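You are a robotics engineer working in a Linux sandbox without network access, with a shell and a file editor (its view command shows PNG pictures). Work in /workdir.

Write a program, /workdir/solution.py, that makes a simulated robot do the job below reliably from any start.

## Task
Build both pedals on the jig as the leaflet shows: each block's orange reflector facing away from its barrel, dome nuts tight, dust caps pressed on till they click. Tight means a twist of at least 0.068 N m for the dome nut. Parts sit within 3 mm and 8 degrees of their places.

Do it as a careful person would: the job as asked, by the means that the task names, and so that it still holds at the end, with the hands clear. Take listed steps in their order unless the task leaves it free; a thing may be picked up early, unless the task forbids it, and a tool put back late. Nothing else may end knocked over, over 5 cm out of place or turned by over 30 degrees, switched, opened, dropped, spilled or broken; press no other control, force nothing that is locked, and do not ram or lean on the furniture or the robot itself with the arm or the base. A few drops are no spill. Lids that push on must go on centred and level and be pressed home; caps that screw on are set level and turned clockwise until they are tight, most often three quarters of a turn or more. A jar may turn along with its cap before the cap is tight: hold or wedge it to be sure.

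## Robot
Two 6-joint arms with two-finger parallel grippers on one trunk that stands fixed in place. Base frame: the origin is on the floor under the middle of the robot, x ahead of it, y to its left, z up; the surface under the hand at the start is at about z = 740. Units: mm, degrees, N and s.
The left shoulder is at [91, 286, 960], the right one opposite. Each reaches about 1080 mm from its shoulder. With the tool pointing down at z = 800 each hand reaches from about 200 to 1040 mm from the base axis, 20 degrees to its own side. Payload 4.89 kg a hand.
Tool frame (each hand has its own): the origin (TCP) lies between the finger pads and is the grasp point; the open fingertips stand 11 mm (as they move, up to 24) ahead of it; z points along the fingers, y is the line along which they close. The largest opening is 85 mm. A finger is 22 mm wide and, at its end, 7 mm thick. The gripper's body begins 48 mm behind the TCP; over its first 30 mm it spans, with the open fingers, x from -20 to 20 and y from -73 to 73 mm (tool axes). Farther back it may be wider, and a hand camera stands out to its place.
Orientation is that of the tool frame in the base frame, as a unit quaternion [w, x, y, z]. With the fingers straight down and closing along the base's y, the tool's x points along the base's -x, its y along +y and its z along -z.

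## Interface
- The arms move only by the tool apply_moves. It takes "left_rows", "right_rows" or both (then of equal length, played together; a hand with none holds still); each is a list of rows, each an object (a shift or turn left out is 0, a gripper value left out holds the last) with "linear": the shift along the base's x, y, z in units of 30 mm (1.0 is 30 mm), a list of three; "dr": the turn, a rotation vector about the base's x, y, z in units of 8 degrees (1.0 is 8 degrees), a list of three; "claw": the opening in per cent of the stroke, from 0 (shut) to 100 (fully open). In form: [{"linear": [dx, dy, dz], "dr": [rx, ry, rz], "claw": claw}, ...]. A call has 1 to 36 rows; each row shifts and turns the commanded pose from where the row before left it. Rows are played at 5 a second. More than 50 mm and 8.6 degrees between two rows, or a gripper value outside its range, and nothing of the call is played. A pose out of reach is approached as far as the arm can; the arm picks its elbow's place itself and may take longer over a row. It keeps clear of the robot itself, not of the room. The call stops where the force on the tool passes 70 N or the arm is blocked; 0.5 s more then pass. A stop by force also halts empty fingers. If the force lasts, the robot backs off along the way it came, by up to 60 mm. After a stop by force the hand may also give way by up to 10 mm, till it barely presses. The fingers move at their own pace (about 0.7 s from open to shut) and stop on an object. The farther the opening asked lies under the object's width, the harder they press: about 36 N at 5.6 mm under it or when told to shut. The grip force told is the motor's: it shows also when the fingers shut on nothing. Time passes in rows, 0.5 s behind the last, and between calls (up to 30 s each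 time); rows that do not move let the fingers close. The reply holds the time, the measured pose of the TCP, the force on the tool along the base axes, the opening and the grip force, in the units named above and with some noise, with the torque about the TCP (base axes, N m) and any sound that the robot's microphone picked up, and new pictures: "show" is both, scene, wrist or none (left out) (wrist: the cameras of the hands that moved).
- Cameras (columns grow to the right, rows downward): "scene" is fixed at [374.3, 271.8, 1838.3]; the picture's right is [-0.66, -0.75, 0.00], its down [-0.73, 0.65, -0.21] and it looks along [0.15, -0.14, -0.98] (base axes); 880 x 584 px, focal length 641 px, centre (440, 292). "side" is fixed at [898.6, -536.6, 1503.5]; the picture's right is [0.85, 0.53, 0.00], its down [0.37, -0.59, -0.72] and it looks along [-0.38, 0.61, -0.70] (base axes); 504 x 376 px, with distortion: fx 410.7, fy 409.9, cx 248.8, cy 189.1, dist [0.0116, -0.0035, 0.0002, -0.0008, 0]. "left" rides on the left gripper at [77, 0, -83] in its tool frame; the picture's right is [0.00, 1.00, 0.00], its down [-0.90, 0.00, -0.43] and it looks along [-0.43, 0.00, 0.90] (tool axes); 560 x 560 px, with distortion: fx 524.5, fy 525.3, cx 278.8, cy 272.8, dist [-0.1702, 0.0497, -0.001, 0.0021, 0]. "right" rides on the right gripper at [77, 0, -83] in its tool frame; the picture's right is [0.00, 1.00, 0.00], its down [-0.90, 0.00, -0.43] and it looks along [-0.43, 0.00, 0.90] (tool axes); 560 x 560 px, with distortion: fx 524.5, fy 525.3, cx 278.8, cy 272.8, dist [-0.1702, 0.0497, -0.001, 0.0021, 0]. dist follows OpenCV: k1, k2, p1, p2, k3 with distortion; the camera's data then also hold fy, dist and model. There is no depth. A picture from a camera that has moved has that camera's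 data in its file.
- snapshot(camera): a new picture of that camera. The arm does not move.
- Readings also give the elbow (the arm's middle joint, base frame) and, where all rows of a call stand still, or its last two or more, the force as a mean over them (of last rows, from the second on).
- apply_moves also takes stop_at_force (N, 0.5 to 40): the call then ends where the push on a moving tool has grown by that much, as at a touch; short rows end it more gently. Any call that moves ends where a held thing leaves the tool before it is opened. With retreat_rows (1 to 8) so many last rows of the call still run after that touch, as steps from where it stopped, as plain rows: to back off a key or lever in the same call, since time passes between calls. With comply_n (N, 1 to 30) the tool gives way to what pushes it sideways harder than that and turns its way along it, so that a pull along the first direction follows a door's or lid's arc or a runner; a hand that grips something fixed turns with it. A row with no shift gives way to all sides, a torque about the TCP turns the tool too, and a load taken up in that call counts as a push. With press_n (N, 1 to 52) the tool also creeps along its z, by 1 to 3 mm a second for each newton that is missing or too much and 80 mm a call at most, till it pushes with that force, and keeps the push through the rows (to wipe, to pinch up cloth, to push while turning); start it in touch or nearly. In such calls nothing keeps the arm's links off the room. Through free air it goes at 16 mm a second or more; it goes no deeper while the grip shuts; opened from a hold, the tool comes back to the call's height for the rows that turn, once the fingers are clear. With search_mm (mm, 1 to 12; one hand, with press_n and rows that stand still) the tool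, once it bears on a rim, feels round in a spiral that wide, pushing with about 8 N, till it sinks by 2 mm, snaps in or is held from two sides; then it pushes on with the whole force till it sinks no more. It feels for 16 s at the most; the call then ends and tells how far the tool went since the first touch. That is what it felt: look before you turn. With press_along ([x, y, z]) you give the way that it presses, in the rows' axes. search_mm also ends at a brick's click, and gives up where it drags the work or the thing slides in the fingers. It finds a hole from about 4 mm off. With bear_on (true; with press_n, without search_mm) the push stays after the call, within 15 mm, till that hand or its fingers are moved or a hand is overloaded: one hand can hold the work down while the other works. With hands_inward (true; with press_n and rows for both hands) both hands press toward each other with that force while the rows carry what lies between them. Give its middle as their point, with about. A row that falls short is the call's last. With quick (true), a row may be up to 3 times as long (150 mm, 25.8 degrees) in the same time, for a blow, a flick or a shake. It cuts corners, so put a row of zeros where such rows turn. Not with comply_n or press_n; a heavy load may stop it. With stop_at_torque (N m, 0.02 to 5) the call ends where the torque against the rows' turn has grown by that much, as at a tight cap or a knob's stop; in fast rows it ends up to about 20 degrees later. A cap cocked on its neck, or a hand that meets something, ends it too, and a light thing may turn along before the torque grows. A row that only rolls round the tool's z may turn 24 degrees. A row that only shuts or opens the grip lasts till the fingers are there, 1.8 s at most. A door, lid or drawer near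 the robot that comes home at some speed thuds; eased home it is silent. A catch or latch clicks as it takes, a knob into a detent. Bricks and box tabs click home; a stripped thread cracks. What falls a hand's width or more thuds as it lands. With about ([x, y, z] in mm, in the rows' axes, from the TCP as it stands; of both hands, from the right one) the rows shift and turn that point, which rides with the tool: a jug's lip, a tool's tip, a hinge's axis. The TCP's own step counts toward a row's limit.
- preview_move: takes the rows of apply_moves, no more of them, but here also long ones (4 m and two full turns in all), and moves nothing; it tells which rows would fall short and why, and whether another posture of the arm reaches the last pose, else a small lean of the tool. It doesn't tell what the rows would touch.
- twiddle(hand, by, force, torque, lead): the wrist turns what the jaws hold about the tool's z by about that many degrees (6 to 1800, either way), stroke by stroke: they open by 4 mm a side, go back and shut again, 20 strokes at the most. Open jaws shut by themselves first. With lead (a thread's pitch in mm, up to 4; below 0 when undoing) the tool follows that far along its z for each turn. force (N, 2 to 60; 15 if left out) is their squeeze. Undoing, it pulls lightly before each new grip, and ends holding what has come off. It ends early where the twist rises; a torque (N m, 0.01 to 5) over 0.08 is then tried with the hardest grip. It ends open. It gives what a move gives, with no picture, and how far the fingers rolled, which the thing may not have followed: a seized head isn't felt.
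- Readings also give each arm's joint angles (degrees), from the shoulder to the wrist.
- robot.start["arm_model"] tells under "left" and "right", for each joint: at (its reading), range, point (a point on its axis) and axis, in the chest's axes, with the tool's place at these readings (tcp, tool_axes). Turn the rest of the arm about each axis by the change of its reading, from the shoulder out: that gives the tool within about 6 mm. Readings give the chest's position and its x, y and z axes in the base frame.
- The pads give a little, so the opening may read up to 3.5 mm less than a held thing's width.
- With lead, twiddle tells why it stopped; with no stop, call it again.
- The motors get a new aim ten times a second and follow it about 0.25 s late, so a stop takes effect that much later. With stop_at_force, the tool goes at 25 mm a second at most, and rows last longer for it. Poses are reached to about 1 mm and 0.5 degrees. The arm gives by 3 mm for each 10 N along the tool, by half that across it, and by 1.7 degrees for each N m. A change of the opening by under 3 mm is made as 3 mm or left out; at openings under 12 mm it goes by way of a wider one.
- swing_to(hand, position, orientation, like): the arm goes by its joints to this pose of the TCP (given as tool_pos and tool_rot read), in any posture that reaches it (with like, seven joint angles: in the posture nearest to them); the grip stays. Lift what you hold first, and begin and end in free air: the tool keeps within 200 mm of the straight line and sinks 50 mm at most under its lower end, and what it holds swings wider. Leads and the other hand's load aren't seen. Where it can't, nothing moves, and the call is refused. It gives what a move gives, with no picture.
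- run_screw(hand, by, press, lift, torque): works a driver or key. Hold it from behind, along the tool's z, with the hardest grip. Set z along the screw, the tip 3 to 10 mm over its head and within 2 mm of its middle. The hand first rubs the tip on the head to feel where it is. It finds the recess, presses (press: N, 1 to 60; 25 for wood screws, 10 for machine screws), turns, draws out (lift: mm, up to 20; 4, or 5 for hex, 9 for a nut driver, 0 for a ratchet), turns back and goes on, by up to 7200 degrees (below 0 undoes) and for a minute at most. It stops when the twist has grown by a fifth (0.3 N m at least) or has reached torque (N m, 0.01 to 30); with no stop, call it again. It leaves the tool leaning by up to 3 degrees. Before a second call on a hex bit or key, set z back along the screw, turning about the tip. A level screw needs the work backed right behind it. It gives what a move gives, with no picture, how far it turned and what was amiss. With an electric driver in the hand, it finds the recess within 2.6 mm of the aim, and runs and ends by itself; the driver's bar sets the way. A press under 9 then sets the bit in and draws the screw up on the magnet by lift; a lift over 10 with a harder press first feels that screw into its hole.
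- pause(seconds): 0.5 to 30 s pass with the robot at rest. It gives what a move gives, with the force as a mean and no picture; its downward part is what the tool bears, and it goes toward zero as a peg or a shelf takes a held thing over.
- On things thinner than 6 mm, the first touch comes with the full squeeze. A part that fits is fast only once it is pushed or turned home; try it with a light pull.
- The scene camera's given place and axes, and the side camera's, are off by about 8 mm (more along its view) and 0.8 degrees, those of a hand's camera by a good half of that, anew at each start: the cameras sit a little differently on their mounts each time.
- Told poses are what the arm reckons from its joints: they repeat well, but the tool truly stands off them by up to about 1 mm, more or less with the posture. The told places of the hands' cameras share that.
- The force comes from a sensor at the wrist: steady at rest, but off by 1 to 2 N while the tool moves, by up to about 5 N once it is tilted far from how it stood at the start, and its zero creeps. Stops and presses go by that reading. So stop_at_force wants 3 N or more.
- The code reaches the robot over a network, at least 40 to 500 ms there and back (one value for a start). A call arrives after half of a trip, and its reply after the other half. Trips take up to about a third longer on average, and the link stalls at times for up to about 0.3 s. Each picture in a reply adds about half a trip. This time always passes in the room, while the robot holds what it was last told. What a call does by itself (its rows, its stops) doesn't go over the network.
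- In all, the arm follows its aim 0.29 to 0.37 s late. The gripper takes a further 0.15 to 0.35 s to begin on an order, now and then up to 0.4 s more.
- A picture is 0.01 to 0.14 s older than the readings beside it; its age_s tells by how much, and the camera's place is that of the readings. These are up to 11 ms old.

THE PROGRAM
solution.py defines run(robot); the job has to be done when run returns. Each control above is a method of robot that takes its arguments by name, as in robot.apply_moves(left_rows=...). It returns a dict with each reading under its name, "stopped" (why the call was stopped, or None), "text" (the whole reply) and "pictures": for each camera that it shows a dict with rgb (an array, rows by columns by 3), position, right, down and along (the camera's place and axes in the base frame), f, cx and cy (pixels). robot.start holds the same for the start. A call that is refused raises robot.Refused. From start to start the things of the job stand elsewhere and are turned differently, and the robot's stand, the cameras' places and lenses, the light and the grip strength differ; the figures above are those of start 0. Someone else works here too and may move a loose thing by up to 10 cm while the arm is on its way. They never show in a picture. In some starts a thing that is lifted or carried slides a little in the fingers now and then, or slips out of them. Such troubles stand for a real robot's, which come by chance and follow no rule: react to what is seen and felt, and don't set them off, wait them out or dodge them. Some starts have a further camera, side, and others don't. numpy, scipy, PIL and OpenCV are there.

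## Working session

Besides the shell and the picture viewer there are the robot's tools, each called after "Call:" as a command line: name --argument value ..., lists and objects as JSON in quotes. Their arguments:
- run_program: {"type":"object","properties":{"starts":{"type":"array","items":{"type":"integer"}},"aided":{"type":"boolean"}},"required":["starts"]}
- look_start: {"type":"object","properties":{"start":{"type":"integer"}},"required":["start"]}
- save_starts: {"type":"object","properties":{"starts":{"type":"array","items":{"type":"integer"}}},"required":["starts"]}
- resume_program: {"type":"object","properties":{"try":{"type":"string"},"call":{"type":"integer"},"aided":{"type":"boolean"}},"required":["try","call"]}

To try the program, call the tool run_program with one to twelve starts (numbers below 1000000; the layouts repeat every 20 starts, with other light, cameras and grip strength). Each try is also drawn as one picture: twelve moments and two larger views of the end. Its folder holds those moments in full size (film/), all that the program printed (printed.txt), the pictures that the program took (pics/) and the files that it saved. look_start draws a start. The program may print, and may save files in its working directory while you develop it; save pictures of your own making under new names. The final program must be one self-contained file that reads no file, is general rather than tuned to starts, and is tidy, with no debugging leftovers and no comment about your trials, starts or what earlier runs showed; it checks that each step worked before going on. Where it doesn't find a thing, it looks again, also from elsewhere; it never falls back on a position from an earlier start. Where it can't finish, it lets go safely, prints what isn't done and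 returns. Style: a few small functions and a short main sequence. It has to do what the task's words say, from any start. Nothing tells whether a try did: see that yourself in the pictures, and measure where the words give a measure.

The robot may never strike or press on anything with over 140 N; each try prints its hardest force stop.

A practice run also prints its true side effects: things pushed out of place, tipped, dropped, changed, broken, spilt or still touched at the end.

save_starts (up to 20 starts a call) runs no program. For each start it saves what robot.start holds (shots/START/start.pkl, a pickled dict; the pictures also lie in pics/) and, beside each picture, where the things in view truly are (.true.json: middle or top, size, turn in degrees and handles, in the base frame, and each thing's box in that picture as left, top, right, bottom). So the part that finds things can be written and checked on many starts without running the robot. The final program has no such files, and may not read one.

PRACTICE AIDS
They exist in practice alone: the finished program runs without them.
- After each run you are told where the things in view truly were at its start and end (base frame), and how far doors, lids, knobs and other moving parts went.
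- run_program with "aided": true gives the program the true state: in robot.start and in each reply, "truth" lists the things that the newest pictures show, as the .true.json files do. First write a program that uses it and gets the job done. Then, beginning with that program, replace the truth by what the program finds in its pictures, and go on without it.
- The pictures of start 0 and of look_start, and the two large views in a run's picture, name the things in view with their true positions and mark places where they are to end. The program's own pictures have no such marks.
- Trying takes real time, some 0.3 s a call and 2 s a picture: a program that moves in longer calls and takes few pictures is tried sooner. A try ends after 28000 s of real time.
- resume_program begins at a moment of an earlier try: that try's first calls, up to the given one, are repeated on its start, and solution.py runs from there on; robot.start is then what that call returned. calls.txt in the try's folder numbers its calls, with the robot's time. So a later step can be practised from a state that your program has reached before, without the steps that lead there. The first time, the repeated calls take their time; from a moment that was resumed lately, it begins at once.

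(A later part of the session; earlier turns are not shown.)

View /workdir/dev/a.png

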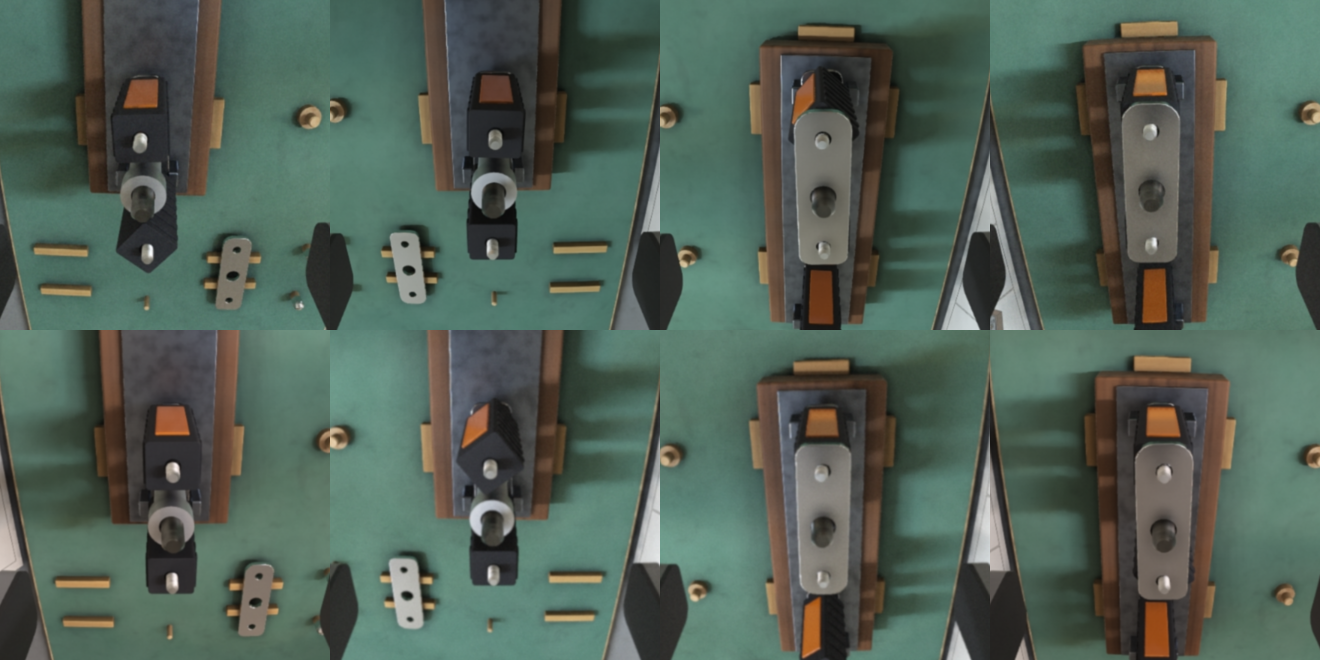

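```bash
cd /workdir && wc -l src/*.py && cat src/a_geometry.py src/b_parts.py src/c_vision.py
```

```text
  180 src/a_geometry.py
   76 src/b_parts.py
  253 src/c_vision.py
  170 src/d_arm.py
  155 src/e_bench.py
  282 src/f_hands.py
 1116 total
"""Builds two pedals on the jig, step by step as the leaflet shows.

Every part is found by matching the edges of its model to the hand cameras' pictures. A part is
measured again in the fingers, lowered on to its spindle or rod by feel, and checked by eye.
Lengths are in mm and angles in degrees; a pose is a 4 x 4 matrix, in the base frame unless said.
"""
from dataclasses import dataclass, field
from functools import lru_cache
from itertools import islice, product

import cv2
import numpy as np
from numpy.linalg import inv, norm
from scipy.optimize import least_squares
from scipy.spatial import ConvexHull
from scipy.spatial.transform import Rotation


class Trouble(Exception):
    """A step did not work; it is tried again after a fresh look."""


# ---------------------------------------------------------------- poses

def frame(x=0.0, y=0.0, z=0.0, yaw=0.0, pitch=0.0, roll=0.0):
    pose = np.eye(4)
    pose[:3, 3] = x, y, z
    if yaw or pitch or roll:
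        pose[:3, :3] = Rotation.from_euler("ZYX", [yaw, pitch, roll], degrees=True).as_matrix()
    return pose


def unpack(pose):
    """The six numbers that frame() would make this pose from."""
    r = pose[:3, :3]
    angles = np.arctan2([r[1, 0], -r[2, 0], r[2, 1]], [r[0, 0], np.hypot(r[0, 0], r[1, 0]), r[2, 2]])
    return np.r_[pose[:3, 3], np.degrees(angles)]


def put(pose, points):
    return np.asarray(points) @ pose[:3, :3].T + pose[:3, 3]


def raised(pose, by):
    return frame(z=by) @ pose


def grid(xs, ys=(0.0,), zs=(0.0,)):
    return np.array(list(product(xs, ys, zs)), float)


def span(half, step):
    return np.arange(-half, half + step / 2, step)


def wrap(angle, period=360.0):
    return (angle + period / 2) % period - period / 2


DOWN = np.diag([-1.0, 1.0, -1.0, 1.0])  # the tool pointing down, its camera toward the robot
UP = np.array([0.0, 0.0, 1.0])


# ---------------------------------------------------------------- models

def ring(radius, z, x=0.0, y=0.0, n=24):
    a = np.arange(n) * 2 * np.pi / n
    return np.c_[x + radius * np.cos(a), y + radius * np.sin(a), np.full(n, float(z))]


def lathe(profile, x=0.0, y=0.0, n=24):
    """Corners of a round solid with this profile of (radius, height)."""
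    return np.vstack([ring(radius, z, x, y, n) for radius, z in profile])


def slab(size_x, size_y, bottom, top, x=0.0, y=0.0, fillet=0.0):
    """Corners of a box, its upright edges rounded."""
    cores = grid([x - size_x / 2 + fillet, x + size_x / 2 - fillet],
                 [y - size_y / 2 + fillet, y + size_y / 2 - fillet], [bottom, top])
    return np.vstack([core + ring(fillet, 0, n=16 if fillet else 1) for core in cores])


class Shape:
    """Convex solids, and loops (corners, facing) drawn on them, sampled along their edges."""

    def __init__(self, solids, loops=(), step=3.0):
        self.corners = np.vstack(solids)
        self.centre = (self.corners.min(0) + self.corners.max(0)) / 2
        self.solids, edges = [], []
        for corners in solids:
            hull = ConvexHull(corners)
            self.solids.append((np.unique(hull.equations.round(5), axis=0), hull.min_bound, hull.max_bound))
            normals = hull.equations[:, :3]
            for i, k in product(range(len(normals)), range(3)):
                j, ends = hull.neighbors[i, k], corners[hull.simplices[i, [k - 1, k - 2]]]
                if i < j and normals[i] @ normals[j] < 0.9999:
                    edges.append((*ends, normals[i], normals[j], normals[i] @ normals[j] < 0.55))
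        for corners, facing in loops:
            edges += [(a, b, facing, facing, True) for a, b in zip(corners, np.roll(corners, 1, 0))]
        rows = []
        for a, b, *faces, sharp in edges:
            n = int(np.ceil(norm(b - a) / step))
            rows += [np.r_[a + (b - a) * (i + 0.5) / n, (b - a) / n, *faces, sharp] for i in range(n)]
        self.points, self.strokes, self.face_a, self.face_b, sharp = np.hsplit(np.array(rows), [3, 6, 9, 12])
        self.sharp = sharp[:, 0] > 0

    def hides(self, eye, points):
        """Which of the points this shape hides from the eye."""
        hidden = np.zeros(len(points), bool)
        low, high = np.minimum(points.min(0), eye), np.maximum(points.max(0), eye)
        for planes, solid_low, solid_high in self.solids:
            if (solid_low < high).all() and (solid_high > low).all() and (planes[:, :3] @ eye > -planes[:, 3]).any():
                a, b = (p @ planes[:, :3].T + planes[:, 3] + 0.2 for p in (points, eye))
                t = a / np.where(a == b, 1e-9, a - b)
                hidden |= np.where(a > b, t, 0).max(1).clip(0) < np.where(a <= b, t, 1).min(1).clip(None, 1)
        return hidden

    def outline(self, eye):
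        """Indices of the edge points that show as edges from the eye."""
        a, b = (((eye - self.points) * face).sum(1) > 0 for face in (self.face_a, self.face_b))
        shown = np.flatnonzero((a ^ b) | (a & b & self.sharp))
        return shown[~self.hides(eye, self.points[shown])]

    def distance(self, points, far):
        """How near the points come to the shape (below 0: inside), up to far."""
        for planes, low, high in self.solids:
            near = points[((points > low - far) & (points < high + far)).all(1)]
            if len(near):
                far = min(far, (near @ planes[:, :3].T + planes[:, 3]).max(1).min())
        return far


@dataclass(eq=False)
class Thing:
    shape: Shape
    pose: np.ndarray
    kind: "Kind" = None

    @property
    def centre(self):
        return put(self.pose, self.shape.centre)

    def moved(self, motion):
        return Thing(self.shape, motion @ self.pose, self.kind)


def clearance(thing, others, far=20.0):
    """The least distance between a thing and any of the others, up to far."""
    for other in others:
        relative = inv(other.pose) @ thing.pose
        corners = put(relative, thing.shape.corners)
        if ((corners.min(0) < other.shape.corners.max(0) + far).all()
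                and (corners.max(0) > other.shape.corners.min(0) - far).all()):
            far = other.shape.distance(np.vstack([corners, put(relative, thing.shape.points)]), far)
            far = thing.shape.distance(put(inv(relative), other.shape.points), far)
    return far


def fingertip(gap):
    """How far the fingertips stand ahead of the TCP at this opening."""
    return np.sqrt(57.15 ** 2 - (gap / 2 - 6) ** 2) - 33.15


@lru_cache(None)
def gripper(gap):
    """The hand and wrist in the tool frame, at this opening."""
    tip, half = fingertip(gap), gap / 2
    solids = [slab(40, 84, -104, -48), lathe([(39, -190), (39, -103)], n=8), lathe([(62, -300), (62, -190)], n=8),
              slab(26, 34, -120, -83, -46), slab(34, 32, -118, -85, 84)]
    for side in (-1, 1):
        pad = np.vstack([slab(22, 7, tip - 38, tip - 3, 0, half + 3.5), slab(16, 7, tip - 3, tip, 0, half + 3.5)])
        links = np.vstack([slab(30, 30, tip - 50, tip - 38, 0, half + 17), slab(38, 64, -90, -70, 0, 42)])
        solids += [s * [1, side, 1] for s in (pad, slab(15, 6, tip - 38, tip - 6, 0, half + 10), links)]
    return Shape(solids, step=6)


def hand_at(tool, gap):
    return Thing(gripper(round(gap)), tool)




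# ---------------------------------------------------------------- the kit

TABLE_HEIGHT, BOARD_THICKNESS = 740.0, 14.0
BOARD_SIZE, BOARD_MIDDLE = np.array([326.0, 810.0]), np.array([-37.0, 0.0])
JIG_TOP, SPINDLE_Y, SPINDLE_TOP = 32.0, 75.0, 141.0
ROD_Y, ROD_TOP = 31.0, 134.5
SPINDLE = [(5.5, 36), (5.5, SPINDLE_TOP - 4), (2.8, SPINDLE_TOP)]
JIG = Thing(Shape([slab(60.4, 250, 27, JIG_TOP)]
                  + [lathe(p, 0, y) for y in (-SPINDLE_Y, SPINDLE_Y) for p in (SPINDLE, [(9, 30), (9, 39.5)])]
                  + [slab(7, 10.5, 30, 52.5, x, y) for x in (-17.7, 17.7) for y in (-102.8, 102.8)], step=4), frame())
PLINTH = Thing(Shape([slab(89.5, 259, 0, 29)], step=6), frame())
RESTS = Thing(Shape([solid * [1, side, 1] for side in (-1, 1) for solid in (
    *(slab(50, 8, 0, 8, x, y) for x, y in ((-80, 208), (-80, 242), (80, 205), (80, 255))),
    *(slab(9.5, 39, 0, 8, x, 78) for x in (-51.3, 51.3)), slab(39, 7, 0, 8, 0, 137),
    *(lathe([(r, 0), (r, h)], x, y, 8) for r, h, x, y in (
        (9, 7, -125, 70), (4.5, 16, -125, 70), (4.5, 8, -150, 200), (4.5, 8, -150, 260),
        (2.5, 15, 0, 200), (2.5, 15, 0, 265), (5, 22, 80, 340))))], step=4), frame())
GROUND = Thing(Shape([slab(*BOARD_SIZE, -40, 0, *BOARD_MIDDLE), slab(3000, 3000, -60, -BOARD_THICKNESS)], step=200), frame())
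LEAFLET = Thing(Shape([np.vstack([slab(150, 421, -15, -14, 220), slab(4, 421, 243, 244, 290)])], step=8), frame())
SUPPORTS = (JIG_TOP, (0, 0), (70, 255)), (0.0, BOARD_MIDDLE, BOARD_SIZE), (-BOARD_THICKNESS, (30, 0), (760, 1300))


def support(x, y, margin=0.0):
    """The height of the jig, the board or the table at this spot."""
    return next((level for level, middle, size in SUPPORTS
                 if (abs(np.subtract((x, y), middle)) < np.divide(size, 2) + margin).all()), -BOARD_THICKNESS)


@dataclass(eq=False)
class Kind:
    """A kind of part. Its frame lies in the middle of its underside; the jaws close along its y."""
    name: str
    shape: Shape
    paint: str  # its colour, see View.paint
    width: float  # between the jaws
    grip: float  # height of the fingertips on it
    period: float  # the turn after which it is gripped the same; 0 for a round part
    seat: float  # height of its underside in the finished pedal
    offsets: tuple = (0,)  # its places along the pedal, from the spindle; those off the middle are on a rod
    early: float = 0.0  # how far above its seat the hand lets go of it
    rests: tuple = ()  # where it waits on the left half of the board, as (x, y, z, yaw)
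    lying: tuple = ()  # its other stable attitudes, as (pitch, roll)
    plain: float = 0.5  # the least match at which it counts as seen


ROD = [(3, 2), (3, 86), (1.6, 87.5)]
BARREL_END = [(11, 0), (11, 11), (8, 21)]
DOME = [(4.8, 5)] + [(4.8 * np.cos(a), 8.2 + 4.8 * np.sin(a)) for a in np.radians([0, 22, 44, 66, 85])]
REFLECTOR = grid([12.5], span(4, 4), np.linspace(14, 58, 8))


def holes(height, *circles):
    """The rims of upright holes (radius, x) through a part."""
    return [(ring(radius, z, x), UP if z else -UP) for z in (0, height) for radius, x in circles]


BEARING = Kind("bearing", Shape([lathe([(11.8, 0), (11.8, 7)], n=32)], holes(7, (5.9, 0))),
               "brass", 24, 0.0, 0, 39.5, early=38, rests=((-125, 70, 7, 0),))
INNER = Kind("inner plate", Shape([slab(26, 88, 0, 4, fillet=7)] + [lathe(ROD, 0, y, 12) for y in (-ROD_Y, ROD_Y)],
                                  holes(4, (6.1, 0))),
             "steel", 68, 71.0, 180, 47.0, rests=((80, 230, 8, 0),), lying=((97, 0),))
BARREL = Kind("barrel", Shape([lathe(BARREL_END), lathe([(9, 5), (9, 67)]), lathe([(r, 72 - z) for r, z in BARREL_END])],
                              holes(72, (6, 0))),
              "steel", 22, 55.0, 0, 51.0, lying=((90, 0),))
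BLOCK = Kind("block", Shape([slab(24, 24.5, 0, 72, fillet=1.5)], holes(72, (3.5, 0))),
             "black", 24.5, 52.0, 90, 51.0, (ROD_Y, -ROD_Y), lying=((90, 0),))
OUTER = Kind("outer plate", Shape([slab(88, 26, 0, 4, fillet=7)], holes(4, (6.1, 0), (3.5, ROD_Y), (3.5, -ROD_Y))),
             "steel", 26, -1.5, 180, 123.0, rests=((-80, 225, 8, 90),))
NUT = Kind("dome nut", Shape([lathe([(5.77, 0), (5.77, 7)], n=6), lathe(DOME)], step=1.5),
           "steel", 10, 1.3, 60, 127.0, (ROD_Y, -ROD_Y), early=5, rests=((-150, 200, 8, 0), (-150, 260, 8, 0)),
           lying=((90, 90),), plain=0.25)
CAP = Kind("dust cap", Shape([lathe([(10.4, 0), (10.4, 13.7), (7.8, 17)], n=32)]),
           "blue", 21, 5.0, 0, 127.5, early=2, lying=((90, 0), (180, 0)))
STEPS = (BEARING, INNER, BARREL, BLOCK, OUTER, NUT, CAP)


# ---------------------------------------------------------------- seeing

class View:
    """A picture with its camera's pose, and the things known to stand in front of the camera."""

    def __init__(self, picture, pose, covers=()):
        self.pose, self.covers = pose, list(covers)
        self.focal = np.array([picture["f"], picture.get("fy", picture["f"])])
        self.middle = np.array([picture["cx"], picture["cy"]])
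        self.dist = np.array(picture.get("dist", np.zeros(5)), float)
        self.image = cv2.GaussianBlur(np.asarray(picture["rgb"], np.float32), (0, 0), 0.8)
        self.size = np.array(self.image.shape[1::-1])
        self.tone = 12 * np.sqrt(self.image + 10)  # lifts the faint edges on dark rubber
        self.maps = {}

    @property
    def eye(self):
        return self.pose[:3, 3]

    def pixels(self, points):
        q = put(inv(self.pose), points)
        x, y = np.moveaxis(q[..., :2] / q[..., 2:].clip(1e-3), -1, 0)
        k1, k2, p1, p2, k3 = self.dist
        r = (x * x + y * y).clip(0, 1.2)
        scale = 1 + r * (k1 + r * (k2 + r * k3))
        return np.stack([x * scale + 2 * p1 * x * y + p2 * (r + 2 * x * x),
                         y * scale + 2 * p2 * x * y + p1 * (r + 2 * y * y)], -1) * self.focal + self.middle

    def inside(self, pixels):
        return ((pixels > 2) & (pixels < self.size - 3)).all(-1)

    def shows(self, points, others=()):
        """Which of the points are in the picture, with nothing in front of them."""
        shown = self.inside(self.pixels(points))
        for cover in [*self.covers, *others]:
            if shown.any():
                back = inv(cover.pose)
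                shown[shown] = ~cover.shape.hides(put(back, self.eye), put(back, points[shown]))
        return shown

    def paint(self, name):
        """Where the picture has this colour, from 0 to 1."""
        if name not in self.maps:
            smooth = cv2.GaussianBlur(self.image, (0, 0), 1.0)
            r, g, b = np.moveaxis(np.log(smooth + 8), -1, 0)
            level = np.log(np.percentile(smooth.max(2), 70) + 8)
            margins = {
                "green": lambda: [g - r - 0.17, g - b + 0.08],
                "blue": lambda: [b - g - 0.3, b - r - 0.5],
                "brass": lambda: [g - b - 0.45, 0.45 - (r - g)],
                "orange": lambda: [r - b - 0.38, r - g - 0.12],
                "black": lambda: [level - 0.3 - np.maximum(r, g), 0.2 - abs(g - r), 0.45 - abs(b - g)],
                "steel": lambda: [0.3 - (g - r), 0.35 - (r - b), 0.3 - (b - g), g - level + 0.7],
            }[name]()
            self.maps[name] = (np.min(margins, 0) * 8 + 0.5).clip(0, 1).astype(np.float32)
        return self.maps[name]

    def grain(self, blur):
        if blur not in self.maps:
            self.maps[blur] = grain_of(self.tone, blur)
        return self.maps[blur]

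    def edges(self, thing, others=()):
        """The thing's visible edge points, their normals in the picture, their lengths there, and their share."""
        shown = thing.shape.outline(put(inv(thing.pose), self.eye))
        points = put(thing.pose, thing.shape.points[shown])
        strokes = self.pixels(points + 0.1 * thing.shape.strokes[shown] @ thing.pose[:3, :3].T) - self.pixels(points)
        lengths = norm(strokes, axis=1) + 1e-9
        free = self.shows(points, others)
        normals = strokes[:, ::-1] * [1, -1] / lengths[:, None]
        return points[free], normals[free], 10 * lengths[free], free.mean()

    def nearest_edges(self, points, normals, reach):
        """The picture's edge next to each point, along its normal, and that edge's strength."""
        steps = span(reach + 1, 0.5)
        pixels = self.pixels(points)
        profile = sample(self.tone, pixels[:, None] + steps[:, None] * normals[:, None])
        slope = norm(profile[:, 2:] - profile[:, :-2], axis=2)
        before, here, after, steps = slope[:, :-2], slope[:, 1:-1], slope[:, 2:], steps[2:-2]
        peaks = np.sqrt(here) * (here >= before) * (here >= after) * np.exp(-0.5 * (steps / reach) ** 2)
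        best = np.arange(len(points)), peaks.argmax(1)
        bend = np.minimum(before[best] - 2 * here[best] + after[best], -1e-6)
        offset = steps[best[1]] + 0.25 * ((before[best] - after[best]) / bend).clip(-1, 1)
        return pixels + offset[:, None] * normals, (here[best] / 7).clip(0, 1) ** 2 * (peaks[best] > 0)


def camera_pose(picture):
    pose = frame(*picture["position"])
    pose[:3, :3] = Rotation.from_matrix(np.array([picture[k] for k in ("right", "down", "along")]).T).as_matrix()
    return pose


def sample(image, pixels):
    pixels = np.ascontiguousarray(pixels, np.float32)
    return cv2.remap(image, pixels if pixels.ndim == 3 else pixels[None], None, cv2.INTER_LINEAR,
                     borderMode=cv2.BORDER_REPLICATE)


def grain_of(image, blur):
    """Strength and direction of the edges, as the cosine and sine of the doubled angle."""
    dx, dy = (cv2.Sobel(image, -1, *order, scale=1 / 8) for order in ((1, 0), (0, 1)))
    xx, yy, xy = (cv2.GaussianBlur(cv2.transform(a * b, np.ones((1, 3))), (0, 0), blur)
                  for a, b in ((dx, dx), (dy, dy), (dx, dy)))
    return np.dstack([xx - yy, 2 * xy]) / (xx + yy + 3 + 3 * np.median((xx + yy)[::4, ::4]))[..., None]


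def doubled(normals):
    return np.c_[normals[:, 0] ** 2 - normals[:, 1] ** 2, 2 * normals[:, 0] * normals[:, 1]]


def match(thing, views, others=(), shifts=np.zeros((1, 3)), blur=0.7):
    """How well the thing's edges agree with the pictures' (up to 1), for each shift of it."""
    total, length, seen = np.zeros(len(shifts)), 1e-9, 0.0
    for view in views:
        points, normals, lengths, share = view.edges(thing, others)
        if share:
            grain = sample(view.grain(blur), view.pixels(points + shifts[:, None]))
            total += (grain * doubled(normals) * lengths[:, None]).sum((1, 2))
            length, seen = length + lengths.sum(), seen + share
    return total / length * min(1.0, seen / 0.4)


def painted(points, paints, views, others=()):
    """The share of these colours at the points, and how many of them were seen."""
    seen = [np.max([sample(view.paint(name), view.pixels(points))[0] for name in paints], 0)[view.shows(points, others)]
            for view in views]
    seen = np.concatenate([[], *seen])
    return seen.sum() / max(len(seen), 1), len(seen)


def scan(thing, poses, shifts, views, others=(), blur=1.2):
    """The best match among the poses, each tried at all the shifts."""
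    found = []
    for pose in poses:
        scores = match(Thing(thing.shape, pose), views, others, shifts, blur)
        found.append((scores.max(), frame(*shifts[scores.argmax()]) @ pose))
    return Thing(thing.shape, max(found, key=lambda entry: entry[0])[1], thing.kind)


def refine(things, views, slack, others=(), axes=np.eye(4), reaches=(4, 3, 2, 1.5)):
    """Moves the things as one, to fit the edges. slack: how freely they shift along and turn about the axes."""
    pivot = frame(*things[0].centre)
    pivot[:3, :3] = axes[:3, :3]
    slack, state = np.array(slack, float), np.zeros(6)

    def motion(amounts):
        x, y, z, roll, pitch, yaw = amounts * slack
        return pivot @ frame(x, y, z, yaw, pitch, roll) @ inv(pivot)

    def misses(amounts):
        moved = motion(amounts)
        return np.concatenate([((view.pixels(put(moved, points)) - found) * normals).sum(1)
                               for view, points, normals, found, _ in pairs])

    for reach in reaches:
        group, pairs = [thing.moved(motion(state)) for thing in things], []
        for view, thing in product(views, group):
            points, normals, lengths, _ = view.edges(thing, [*others, *(t for t in group if t is not thing)])
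            if len(points):
                found, strength = view.nearest_edges(points, normals, reach)
                pairs.append((view, put(inv(motion(state)), points), normals, found, strength * lengths / 8))
        if not pairs:
            break
        miss, step = misses(state), np.zeros(6)
        slopes = np.array([(misses(state + 0.01 * e) - miss) / 0.01 for e in np.eye(6)]).T
        for _ in range(4):
            weights = np.concatenate([pair[4] for pair in pairs]) / (1 + (3 * (miss + slopes @ step) / reach) ** 2)
            step = -np.linalg.solve(slopes.T @ (slopes * weights[:, None]) + np.eye(6), slopes.T @ (weights * miss) + state)
        state += step
    return [thing.moved(motion(state)) for thing in things]


def find_board(pictures):
    """The kit's rough pose in the base frame, from the green of its board."""
    views = [View(picture, camera_pose(picture)) for picture in pictures]
    xs, ys = np.arange(100, 1400, 5.0), np.arange(-900, 900, 5.0)
    ground = grid(xs, ys, [TABLE_HEIGHT + BOARD_THICKNESS]).reshape(len(xs), len(ys), 3)
    green = sum(sample(view.paint("green") - 0.25, view.pixels(ground)) * view.inside(view.pixels(ground)) for view in views)
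    found = []
    for yaw in span(60, 1.5):
        local = put(frame(yaw=-yaw), grid(span(450, 5), span(450, 5))).reshape(181, 181, 3)
        cover = cv2.filter2D(green, -1, (abs(local[..., :2]) < BOARD_SIZE / 2).all(2).astype(np.float32),
                             borderType=cv2.BORDER_CONSTANT)
        found.append((cover.max() * 25 / BOARD_SIZE.prod(), ground.reshape(-1, 3)[cover.argmax()], yaw))
    share, middle, yaw = max(found, key=lambda entry: entry[0])
    if share < 0.25:
        raise Trouble("the board is not in sight")
    return frame(*middle, yaw) @ frame(*-BOARD_MIDDLE)


def resting(kind, attitude):
    """The part in this attitude on the plane z = 0, its middle over the origin."""
    pose = frame(0, 0, 0, 0, *attitude)
    return frame(*-put(pose, kind.shape.centre)[:2], -put(pose, kind.shape.corners)[:, 2].min()) @ pose


def plan_grain(views, plane, fineness):
    """The views' edges, laid on a level grid of points and averaged, on a finer grid."""
    def fine(values):
        return cv2.resize(values.astype(np.float32), None, fx=fineness, fy=fineness)

    grain, weight = 0.0, 0.3
    for view in views:
        pixels = view.pixels(plane)
        nearness = fine(view.inside(pixels) * (300 / norm(plane - view.eye, axis=2)) ** 2)[..., None]
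        grain, weight = grain + grain_of(sample(view.tone, fine(pixels)), 0.8) * nearness, weight + nearness
    return grain / weight


def likely_places(kind, attitude, views, cell=1.25):
    """The poses, best first, at which the part's outline from above shows on the table, the board or the jig."""
    pose = resting(kind, attitude)
    shown = kind.shape.outline(put(inv(pose), 1e5 * UP))
    points, strokes = put(pose, kind.shape.points[shown]), kind.shape.strokes[shown] @ pose[:3, :3].T
    points, strokes = (rows[norm(strokes[:, :2], axis=1) > 2 * abs(strokes[:, 2])] for rows in (points, strokes))
    lengths, reach = norm(strokes, axis=1)[:, None], int(norm(points[:, :2], axis=1).max() / cell) + 2
    found = []
    for level, middle, size in SUPPORTS:
        plane = grid(*(m + span(s / 2 + 15, 4 * cell) for m, s in zip(middle, size)), [level + np.median(points[:, 2])])
        grain = plan_grain(views, plane.reshape(len(set(plane[:, 0])), -1, 3), 4)
        best = yaws = np.zeros(grain.shape[:2], np.float32)
        for yaw in np.arange(0, 360 if attitude[0] % 180 else kind.period or 1, 7.5):
            turn, kernel = frame(yaw=yaw), np.zeros((2 * reach + 1, 2 * reach + 1, 2), np.float32)
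            cells = (put(turn, points) / cell + reach + 0.5).astype(int)
            np.add.at(kernel, (cells[:, 0], cells[:, 1]), doubled(put(turn, strokes) * [1, -1, 0] / lengths) * lengths)
            score = sum(cv2.filter2D(grain[..., k], -1, kernel[..., k]) for k in (0, 1)) / lengths.sum()
            best, yaws = np.maximum(best, score), np.where(score > best, yaw, yaws)
        for i, j in np.argwhere((best == cv2.dilate(best, np.ones((15, 15), np.uint8))) & (best > 0.15)):
            x, y = plane[0, :2] + cell * np.array([i - 1.5, j - 1.5])
            if support(x, y, 0) == level or support(x, y, 5) == level:
                found.append((best[i, j], frame(x, y, level, yaws[i, j]) @ pose))
    return [pose for _, pose in sorted(found, key=lambda entry: -entry[0])]


def colouring(thing, views, others=()):
    """The share of the part that has its proper colour."""
    shape, paint = thing.shape, thing.kind.paint
    points = put(thing.pose, shape.centre + (shape.points[::3] - shape.centre) * (0.9 if paint == "steel" else 0.7))
    return painted(points, (paint, "orange") if thing.kind is BLOCK else (paint,), views, others)[0]


def belief(thing, views, others=()):
    return match(thing, views, others)[0] * min(1.0, colouring(thing, views, others) / 0.6)


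def settle(thing, views, others, within=3.0, slack=(3, 3, 0.5, 0.5, 0.5, 5)):
    """The part at the pose nearby that fits the views best."""
    turns = span(within * 2, 6) if thing.kind.period or abs(thing.pose[2, 2]) < 0.7 else [0]
    poses = [frame(*thing.centre, turn) @ frame(*-thing.centre) @ thing.pose for turn in turns]
    thing = scan(thing, poses, grid(span(within, 1), span(within, 1)), views, others)
    return refine([thing], views, slack, others)[0]
```

```bash
cd /workdir && cat src/d_arm.py src/e_bench.py
```

```text
# ---------------------------------------------------------------- moving

CRUISE = SPINDLE_TOP + 25  # nothing on the bench but the leaflet is this high


class Arm:
    """One arm: its latest readings, its moves and its camera."""
    STROKE, WRIST, KNUCKLE, SIDESTEP, LENGTH = 85.0, 242.0, 100.0, 133.8, 817.0

    def __init__(self, robot, name, kit):
        self.robot, self.name, self.side = robot, name, 1 if name == "left" else -1
        self.kit = kit  # the kit's pose in the base frame, as this arm reckons it
        self.base = np.add(robot.start["chest position"], robot.start["arm_model"][name]["point"][0])
        self.reply, self.heard = robot.start, ""
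        self.mount = inv(self.sight(robot.start)) @ camera_pose(robot.start["pictures"][name])

    def read(self, name):
        return np.array(self.reply[f"{self.name}_{name}"], float)

    @property
    def gap(self):
        return float(self.read("finger_gap"))

    @property
    def tool(self):
        return self.tool_in(self.reply)

    def tool_in(self, reply):
        pose = frame(*reply[f"{self.name}_tool_pos"])
        pose[:3, :3] = Rotation.from_quat(np.roll(reply[f"{self.name}_tool_rot"], -1)).as_matrix()
        return inv(self.kit) @ pose

    def sight(self, reply):
        """The TCP with the told axes of the camera, which are finer than those of the tool."""
        pose = camera_pose(reply["pictures"][self.name])
        pose[:3, 3] = reply[f"{self.name}_tool_pos"]
        return pose

    def posture(self, tool):
        """For this pose of the tool: the arm's spare length, and the twist of its last joint."""
        tool = self.kit @ tool
        wrist = tool[:3, 3] - self.WRIST * tool[:3, 2] - self.base
        heading = np.arctan2(wrist[1], wrist[0]) + self.side * np.arcsin(min(1, self.SIDESTEP / norm(wrist[:2])))
        across = np.array([-np.sin(heading), np.cos(heading), 0])
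        ahead = np.cross(tool[:3, 2], across)
        forearm_end = wrist + self.side * self.SIDESTEP * across - self.KNUCKLE * ahead / norm(ahead)
        return self.LENGTH - norm(forearm_end), -np.degrees(np.arctan2(*across @ tool[:3, :2]))

    def reaches(self, *tools):
        return all(spare > 12 and abs(twist) < 160 for spare, twist in map(self.posture, tools))

    def drawn_in(self, tool):
        """The nearest pose to this one that the arm reaches."""
        tool = tool @ frame(yaw=self.posture(tool)[1] - np.clip(self.posture(tool)[1], -150, 150))
        inward = put(inv(self.kit), self.base)[:2] - tool[:2, 3]
        while self.posture(tool)[0] < 10:
            tool = frame(*10 * inward / norm(inward)) @ tool
        return tool

    def rows(self, start, end, step, turn):
        """Rows from one pose to another, the wrist turning the way that it can."""
        twist = self.posture(end)[1] - self.posture(start)[1]
        if abs(twist) > 100:
            halfway = frame(*(end - start)[:3, 3] / 2) @ start @ frame(yaw=-twist / 2)
            return self.rows(start, halfway, step, turn) + self.rows(halfway, end, step, turn)
        start, end = self.kit @ start, self.kit @ end
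        shift = (end - start)[:3, 3]
        spin = Rotation.from_matrix(end[:3, :3] @ start[:3, :3].T).as_rotvec(degrees=True)
        n = int(np.ceil(max(norm(shift) / step, norm(spin) / turn) - 1e-6))
        return [{"linear": list(shift / n / 30), "dr": list(spin / n / 8)} for _ in range(n)]

    def play(self, rows, **options):
        """Plays the rows; returns why they were stopped, if they were."""
        for i in range(0, max(len(rows), 1), 36):
            self.reply = self.robot.apply_moves(**{f"{self.name}_rows": rows[i:i + 36] or [{}]}, **options)
            self.heard += self.reply["text"].partition("heard:")[2].partition("\n")[0]
            if self.reply["stopped"]:
                break
        return self.reply["stopped"]

    def move(self, *poses, step=45.0):
        """Moves through free air."""
        starts = (self.tool, *poses)
        stopped = self.play([row for a, b in zip(starts, poses) for row in self.rows(a, b, step, 8.0)])
        if stopped:
            raise Trouble(stopped)

    def feel(self, pose, step=5.0, force=5.0):
        """Moves gently; true if something was touched on the way."""
        return bool(self.play(self.rows(self.tool, pose, step, 8.0), stop_at_force=force))

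    def sink(self, height, step, force=5.0):
        """Feels its way straight down, yielding to the sides; true if it got to this height."""
        for _ in range(8):
            before = self.tool[2, 3]
            if before <= height or not self.feel(raised(self.tool, height - before), step, force):
                return True
            if before - self.tool[2, 3] < 0.7:
                break
        return False

    def travel(self, target, hanging=30.0):
        """Moves over the spindles and in front of the leaflet; hanging: how far hand or load reach below the TCP."""
        def way_up(pose):
            rise = max(0.0, CRUISE + hanging - pose[2, 3])
            way = [self.drawn_in(raised(pose, by)) for by in (min(rise, 90), rise)]
            return [*way, frame(x=min(0.0, 125 - way[1][0, 3])) @ way[1]]

        self.move(*way_up(self.tool), *way_up(target)[::-1], target)

    def jaws(self, gap):
        if abs(gap - self.gap) > 1:
            self.play([{"claw": 100 * min(gap, self.STROKE) / self.STROKE}])

    def holds(self, kind):
        return abs(self.gap - kind.width) < 2.5 and self.read("gripper_force") > 8

    def view(self, reply):
        hand = hand_at(self.tool_in(reply), reply[f"{self.name}_finger_gap"])
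        return View(reply["pictures"][self.name], inv(self.kit) @ self.sight(reply) @ self.mount, [hand])

    def look(self, pose=None):
        if pose is not None:
            self.travel(self.drawn_in(pose))
        self.play([], show="wrist")
        return self.view(self.reply)

    def park(self):
        aside = inv(self.kit) @ frame(330, self.side * 520, self.kit[2, 3] + 300) @ DOWN
        if norm((self.tool - aside)[:3, 3]) > 20:
            self.travel(aside)


def aim(target, at, yaw=0.0, pitch=0.0):
    """The pose of the tool that has the target at this point of the tool frame."""
    return frame(*target, yaw, pitch) @ DOWN @ frame(*-np.array(at, float))


def calibrate(arm):
    """Finds how the camera truly sits on the hand, from all-round views of an outer plate."""
    def fitted(plate, view, within):
        plate = scan(plate, [plate.pose], grid(span(within, 2), span(within, 2)), [view], blur=2.0)
        return refine([plate], [view], (10, 10, 10, 3, 3, 5), reaches=(6, 4, 3, 2, 1.5, 1.5))[0]

    def misses(state):
        for view, sight in zip(views, sights):
            view.pose = sight @ arm.mount @ frame(*state[:6])
        return np.ravel([view.pixels(put(plate.pose @ frame(*state[6:]), OUTER.shape.corners)) for view in views]) - seen

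    side, (x, y, z, _) = arm.side, OUTER.rests[0]
    view = arm.look(aim((x, side * y, z), (-40, 0, 270)))
    plates = [fitted(Thing(OUTER.shape, pose, OUTER), view, 4) for pose in likely_places(OUTER, (0, 0), [view])[:5]]
    plate = max(plates, key=lambda plate: belief(plate, [view]), default=None)
    if not plate or belief(plate, [view]) < 0.65:
        raise Trouble("no outer plate in sight")
    shots = [(view, plate)]
    for at, yaw, pitch in (((-40, 0, 125), 0, -28), ((0, 0, 125), 0, 28), ((0, 40, 130), -80, 0), ((-60, -70, 240), -80, 0),
                           ((-90, 60, 240), 110, 0), ((0, -40, 130), 110, 0)):
        arm.move(arm.drawn_in(aim(plate.centre, at, side * yaw, pitch)))
        view = arm.look()
        shots.append((view, fitted(plate, view, 20)))
    views, plates = zip(*[(view, plate) for view, plate in shots if belief(plate, [view]) > 0.6])
    sights = [view.pose @ inv(arm.mount) for view in views]
    seen = np.ravel([view.pixels(put(plate.pose, OUTER.shape.corners)) for view, plate in zip(views, plates)])
    fit = least_squares(misses, np.zeros(10), loss="soft_l1", f_scale=0.5)
    if len(views) < 6 or fit.fun.std() > 1.5:
        raise Trouble("the views of the outer plate disagree")
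    arm.mount = arm.mount @ frame(*fit.x[:6])


# ---------------------------------------------------------------- knowing where things are

@dataclass(eq=False)
class Pedal:
    pose: np.ndarray  # under its spindle, turned as its inner plate is
    parts: list = field(default_factory=list)

    def place(self, kind, offset):
        """The pose that a part has in this pedal; a block's reflector faces outward."""
        return self.pose @ frame(0, offset, kind.seat, {OUTER: 90, BLOCK: 90 * np.sign(offset)}.get(kind, 0))

    def measure(self, views, others):
        """Finds the spindle and the pedal's turn about it anew."""
        jig, = refine([JIG.moved(frame(*self.pose[:2, 3] - self.spindle))], views, (1, 1, 0, 0, 0, 0), [*others, *self.parts])
        self.shift(frame(*jig.pose[:2, 3] + self.spindle - self.pose[:2, 3]))
        if len(self.parts) > 1:
            parts = refine(self.parts, views, (0.4, 0.4, 0, 0, 0, 3), others, reaches=(8, 6, 4, 3, 2, 1.5))
            turn = unpack(parts[0].pose @ inv(self.parts[0].pose))[3]
            self.shift(self.pose @ frame(yaw=turn) @ inv(self.pose))

    @property
    def spindle(self):
        return np.array([0.0, SPINDLE_Y * np.sign(self.pose[1, 3])])

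    def shift(self, motion):
        for thing in (self, *self.parts):
            thing.pose = motion @ thing.pose


class Bench:
    """The arms, the loose parts as last seen, and the pedals as far as they are built."""

    def __init__(self, robot):
        kit = find_board(robot.start["pictures"].values())
        self.arms = [Arm(robot, name, kit) for name in ("left", "right")]
        self.pedals = [Pedal(frame(y=y)) for y in (SPINDLE_Y, -SPINDLE_Y)]
        self.leaflet, self.loose = LEAFLET, []
        self.lost_at = None  # where the part that is missing was last
        self.bumps = []  # tool poses at which the hand met something unforeseen

    def things(self, *but):
        fitted = [part for pedal in self.pedals for part in pedal.parts]
        return [thing for thing in (JIG, PLINTH, RESTS, self.leaflet, *self.loose, *fitted) if thing not in but]

    def missing(self, kind):
        return 2 * len(kind.offsets) - sum(thing.kind is kind for thing in self.things())

    def use(self, arm):
        """Gives this arm the bench to itself."""
        self.arms[arm is self.arms[0]].park()
        return arm

    def nearest_arm(self, point):
        return self.use(max(self.arms, key=lambda arm: arm.posture(frame(*point[:2], 250) @ DOWN)[0]))

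    def overview(self, arm):
        """Pictures of the arm's half of the board, with the readings."""
        replies = []
        for x, y, yaw in ((-100, 90, 0), (-100, 290, 0), (-100, 470, 0), (0, 420, -80), (40, 380, 0), (0, 200, 80)):
            arm.look(frame(x, arm.side * y, 260, arm.side * yaw) @ DOWN)
            replies.append(arm.reply)
        return replies

    def survey(self):
        """Calibrates each arm against the kit, then finds the leaflet and all the parts."""
        views = []
        for arm in self.arms:
            self.use(arm).jaws(arm.STROKE)
            calibrate(arm)
            replies = self.overview(arm)
            near = [arm.view(reply) for reply in replies]
            rests = scan(RESTS, [frame(yaw=yaw) for yaw in (-1.5, 0, 1.5)], grid(span(24, 2), span(24, 2), span(6, 6)),
                         near[:2], blur=2.0)
            rests, _ = refine([rests, JIG.moved(rests.pose)], near, (5, 5, 5, 0, 0, 1), reaches=(6, 4, 3, 2, 1.5))
            if match(JIG.moved(rests.pose), near) < 0.3:
                raise Trouble("the jig is not in sight")
            arm.kit = arm.kit @ rests.pose
            views += [arm.view(reply) for reply in replies]
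        self.leaflet = scan(LEAFLET, [frame(y=y) for y in span(150, 50)], grid(span(16, 2), span(24, 2)), views, blur=2.0)
        self.loose = []
        for kind in STEPS:
            self.detect_resting(kind, views)
        for kind in STEPS:
            self.detect(kind, views)

    def detect_resting(self, kind, views):
        for (x, y, z, yaw), side in product(kind.rests, (1, -1)):
            part = settle(Thing(kind.shape, frame(x, side * y, z, yaw), kind), views, self.things(), 1 if kind is NUT else 3)
            if self.missing(kind) and belief(part, views, self.things()) > kind.plain and clearance(part, self.loose, 0) > -3:
                self.loose.append(part)

    def detect(self, kind, views):
        """Notes the parts of this kind that are missing and show in the views."""
        def free(part):
            pegged = kind in (BLOCK, BARREL) and part.pose[2, 2] > 0.9
            return clearance(part, self.things(RESTS if pegged else None), 0) > -3

        self.detect_resting(kind, views)
        found, others = [], self.things()
        for attitude in ((0, 0), *kind.lying):
            if sum(score > 0.65 for score, _ in found) < self.missing(kind):
                parts = (Thing(kind.shape, pose, kind) for pose in likely_places(kind, attitude, views)[:150])
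                parts = islice((part for part in parts if free(part) and colouring(part, views, others) > 0.4), 10)
                found += [(belief(part, views, others), part) for part in (settle(p, views, others) for p in parts)]
        for score, part in sorted(found, key=lambda entry: -entry[0]):
            if score > kind.plain and self.missing(kind) and free(part):
                self.loose.append(part)

    def views_round(self, point, yaws=(0, 120, -120)):
        """Views of a point from several sides, taken as they are asked for."""
        arm = self.nearest_arm(point)
        arm.jaws(arm.STROKE)
        for yaw in yaws:
            yield arm.look(aim((*point[:2], 0), (-70, 0, 195), yaw))

    def find(self, kind):
        """The loose parts of this kind; if one is missing, it is looked for where it was, then everywhere."""
        if self.missing(kind) and self.lost_at is not None:
            self.detect(kind, list(self.views_round(self.lost_at)))
        self.lost_at = None
        if not any(part.kind is kind for part in self.loose):
            views = []
            for arm in self.arms:
                self.use(arm).jaws(arm.STROKE)
                views += [arm.view(reply) for reply in self.overview(arm)]
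                views += [arm.look(frame(x, arm.side * y, 260) @ DOWN) for x, y in ((-260, 120), (-260, 380), (-60, 600))]
            self.detect(kind, views)
        return [part for part in self.loose if part.kind is kind]

    def lose(self, part, why):
        self.loose.remove(part)
        self.lost_at = part.centre
        raise Trouble(f"the {part.kind.name} {why}")

    def recheck(self, part, views):
        """Measures a loose part again."""
        others = self.things(part)
        seen = settle(part, views, others, 6)
        if belief(seen, views, others) < 0.8 * part.kind.plain:
            self.lose(part, "is not where it was")
        part.pose = seen.pose

    def face_reflector(self, block):
        """Turns the block's frame so that its x points out of the reflector."""
        corner = wrap(unpack(block.pose)[3] + 45, 90)
        for view in self.views_round(block.centre, wrap(corner + np.array([0, 180, 90, -90]))):
            self.recheck(block, [view])
            for face in (block.pose @ frame(yaw=yaw) for yaw in (0, 90, 180, 270)):
                share, count = painted(put(face, REFLECTOR), ("orange",), [view], self.things(block))
                if put(inv(face), view.eye)[0] > 55 and count >= 6 and share > 0.6:
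                    block.pose = face
                    return
        raise Trouble("the block's reflector does not show")
```

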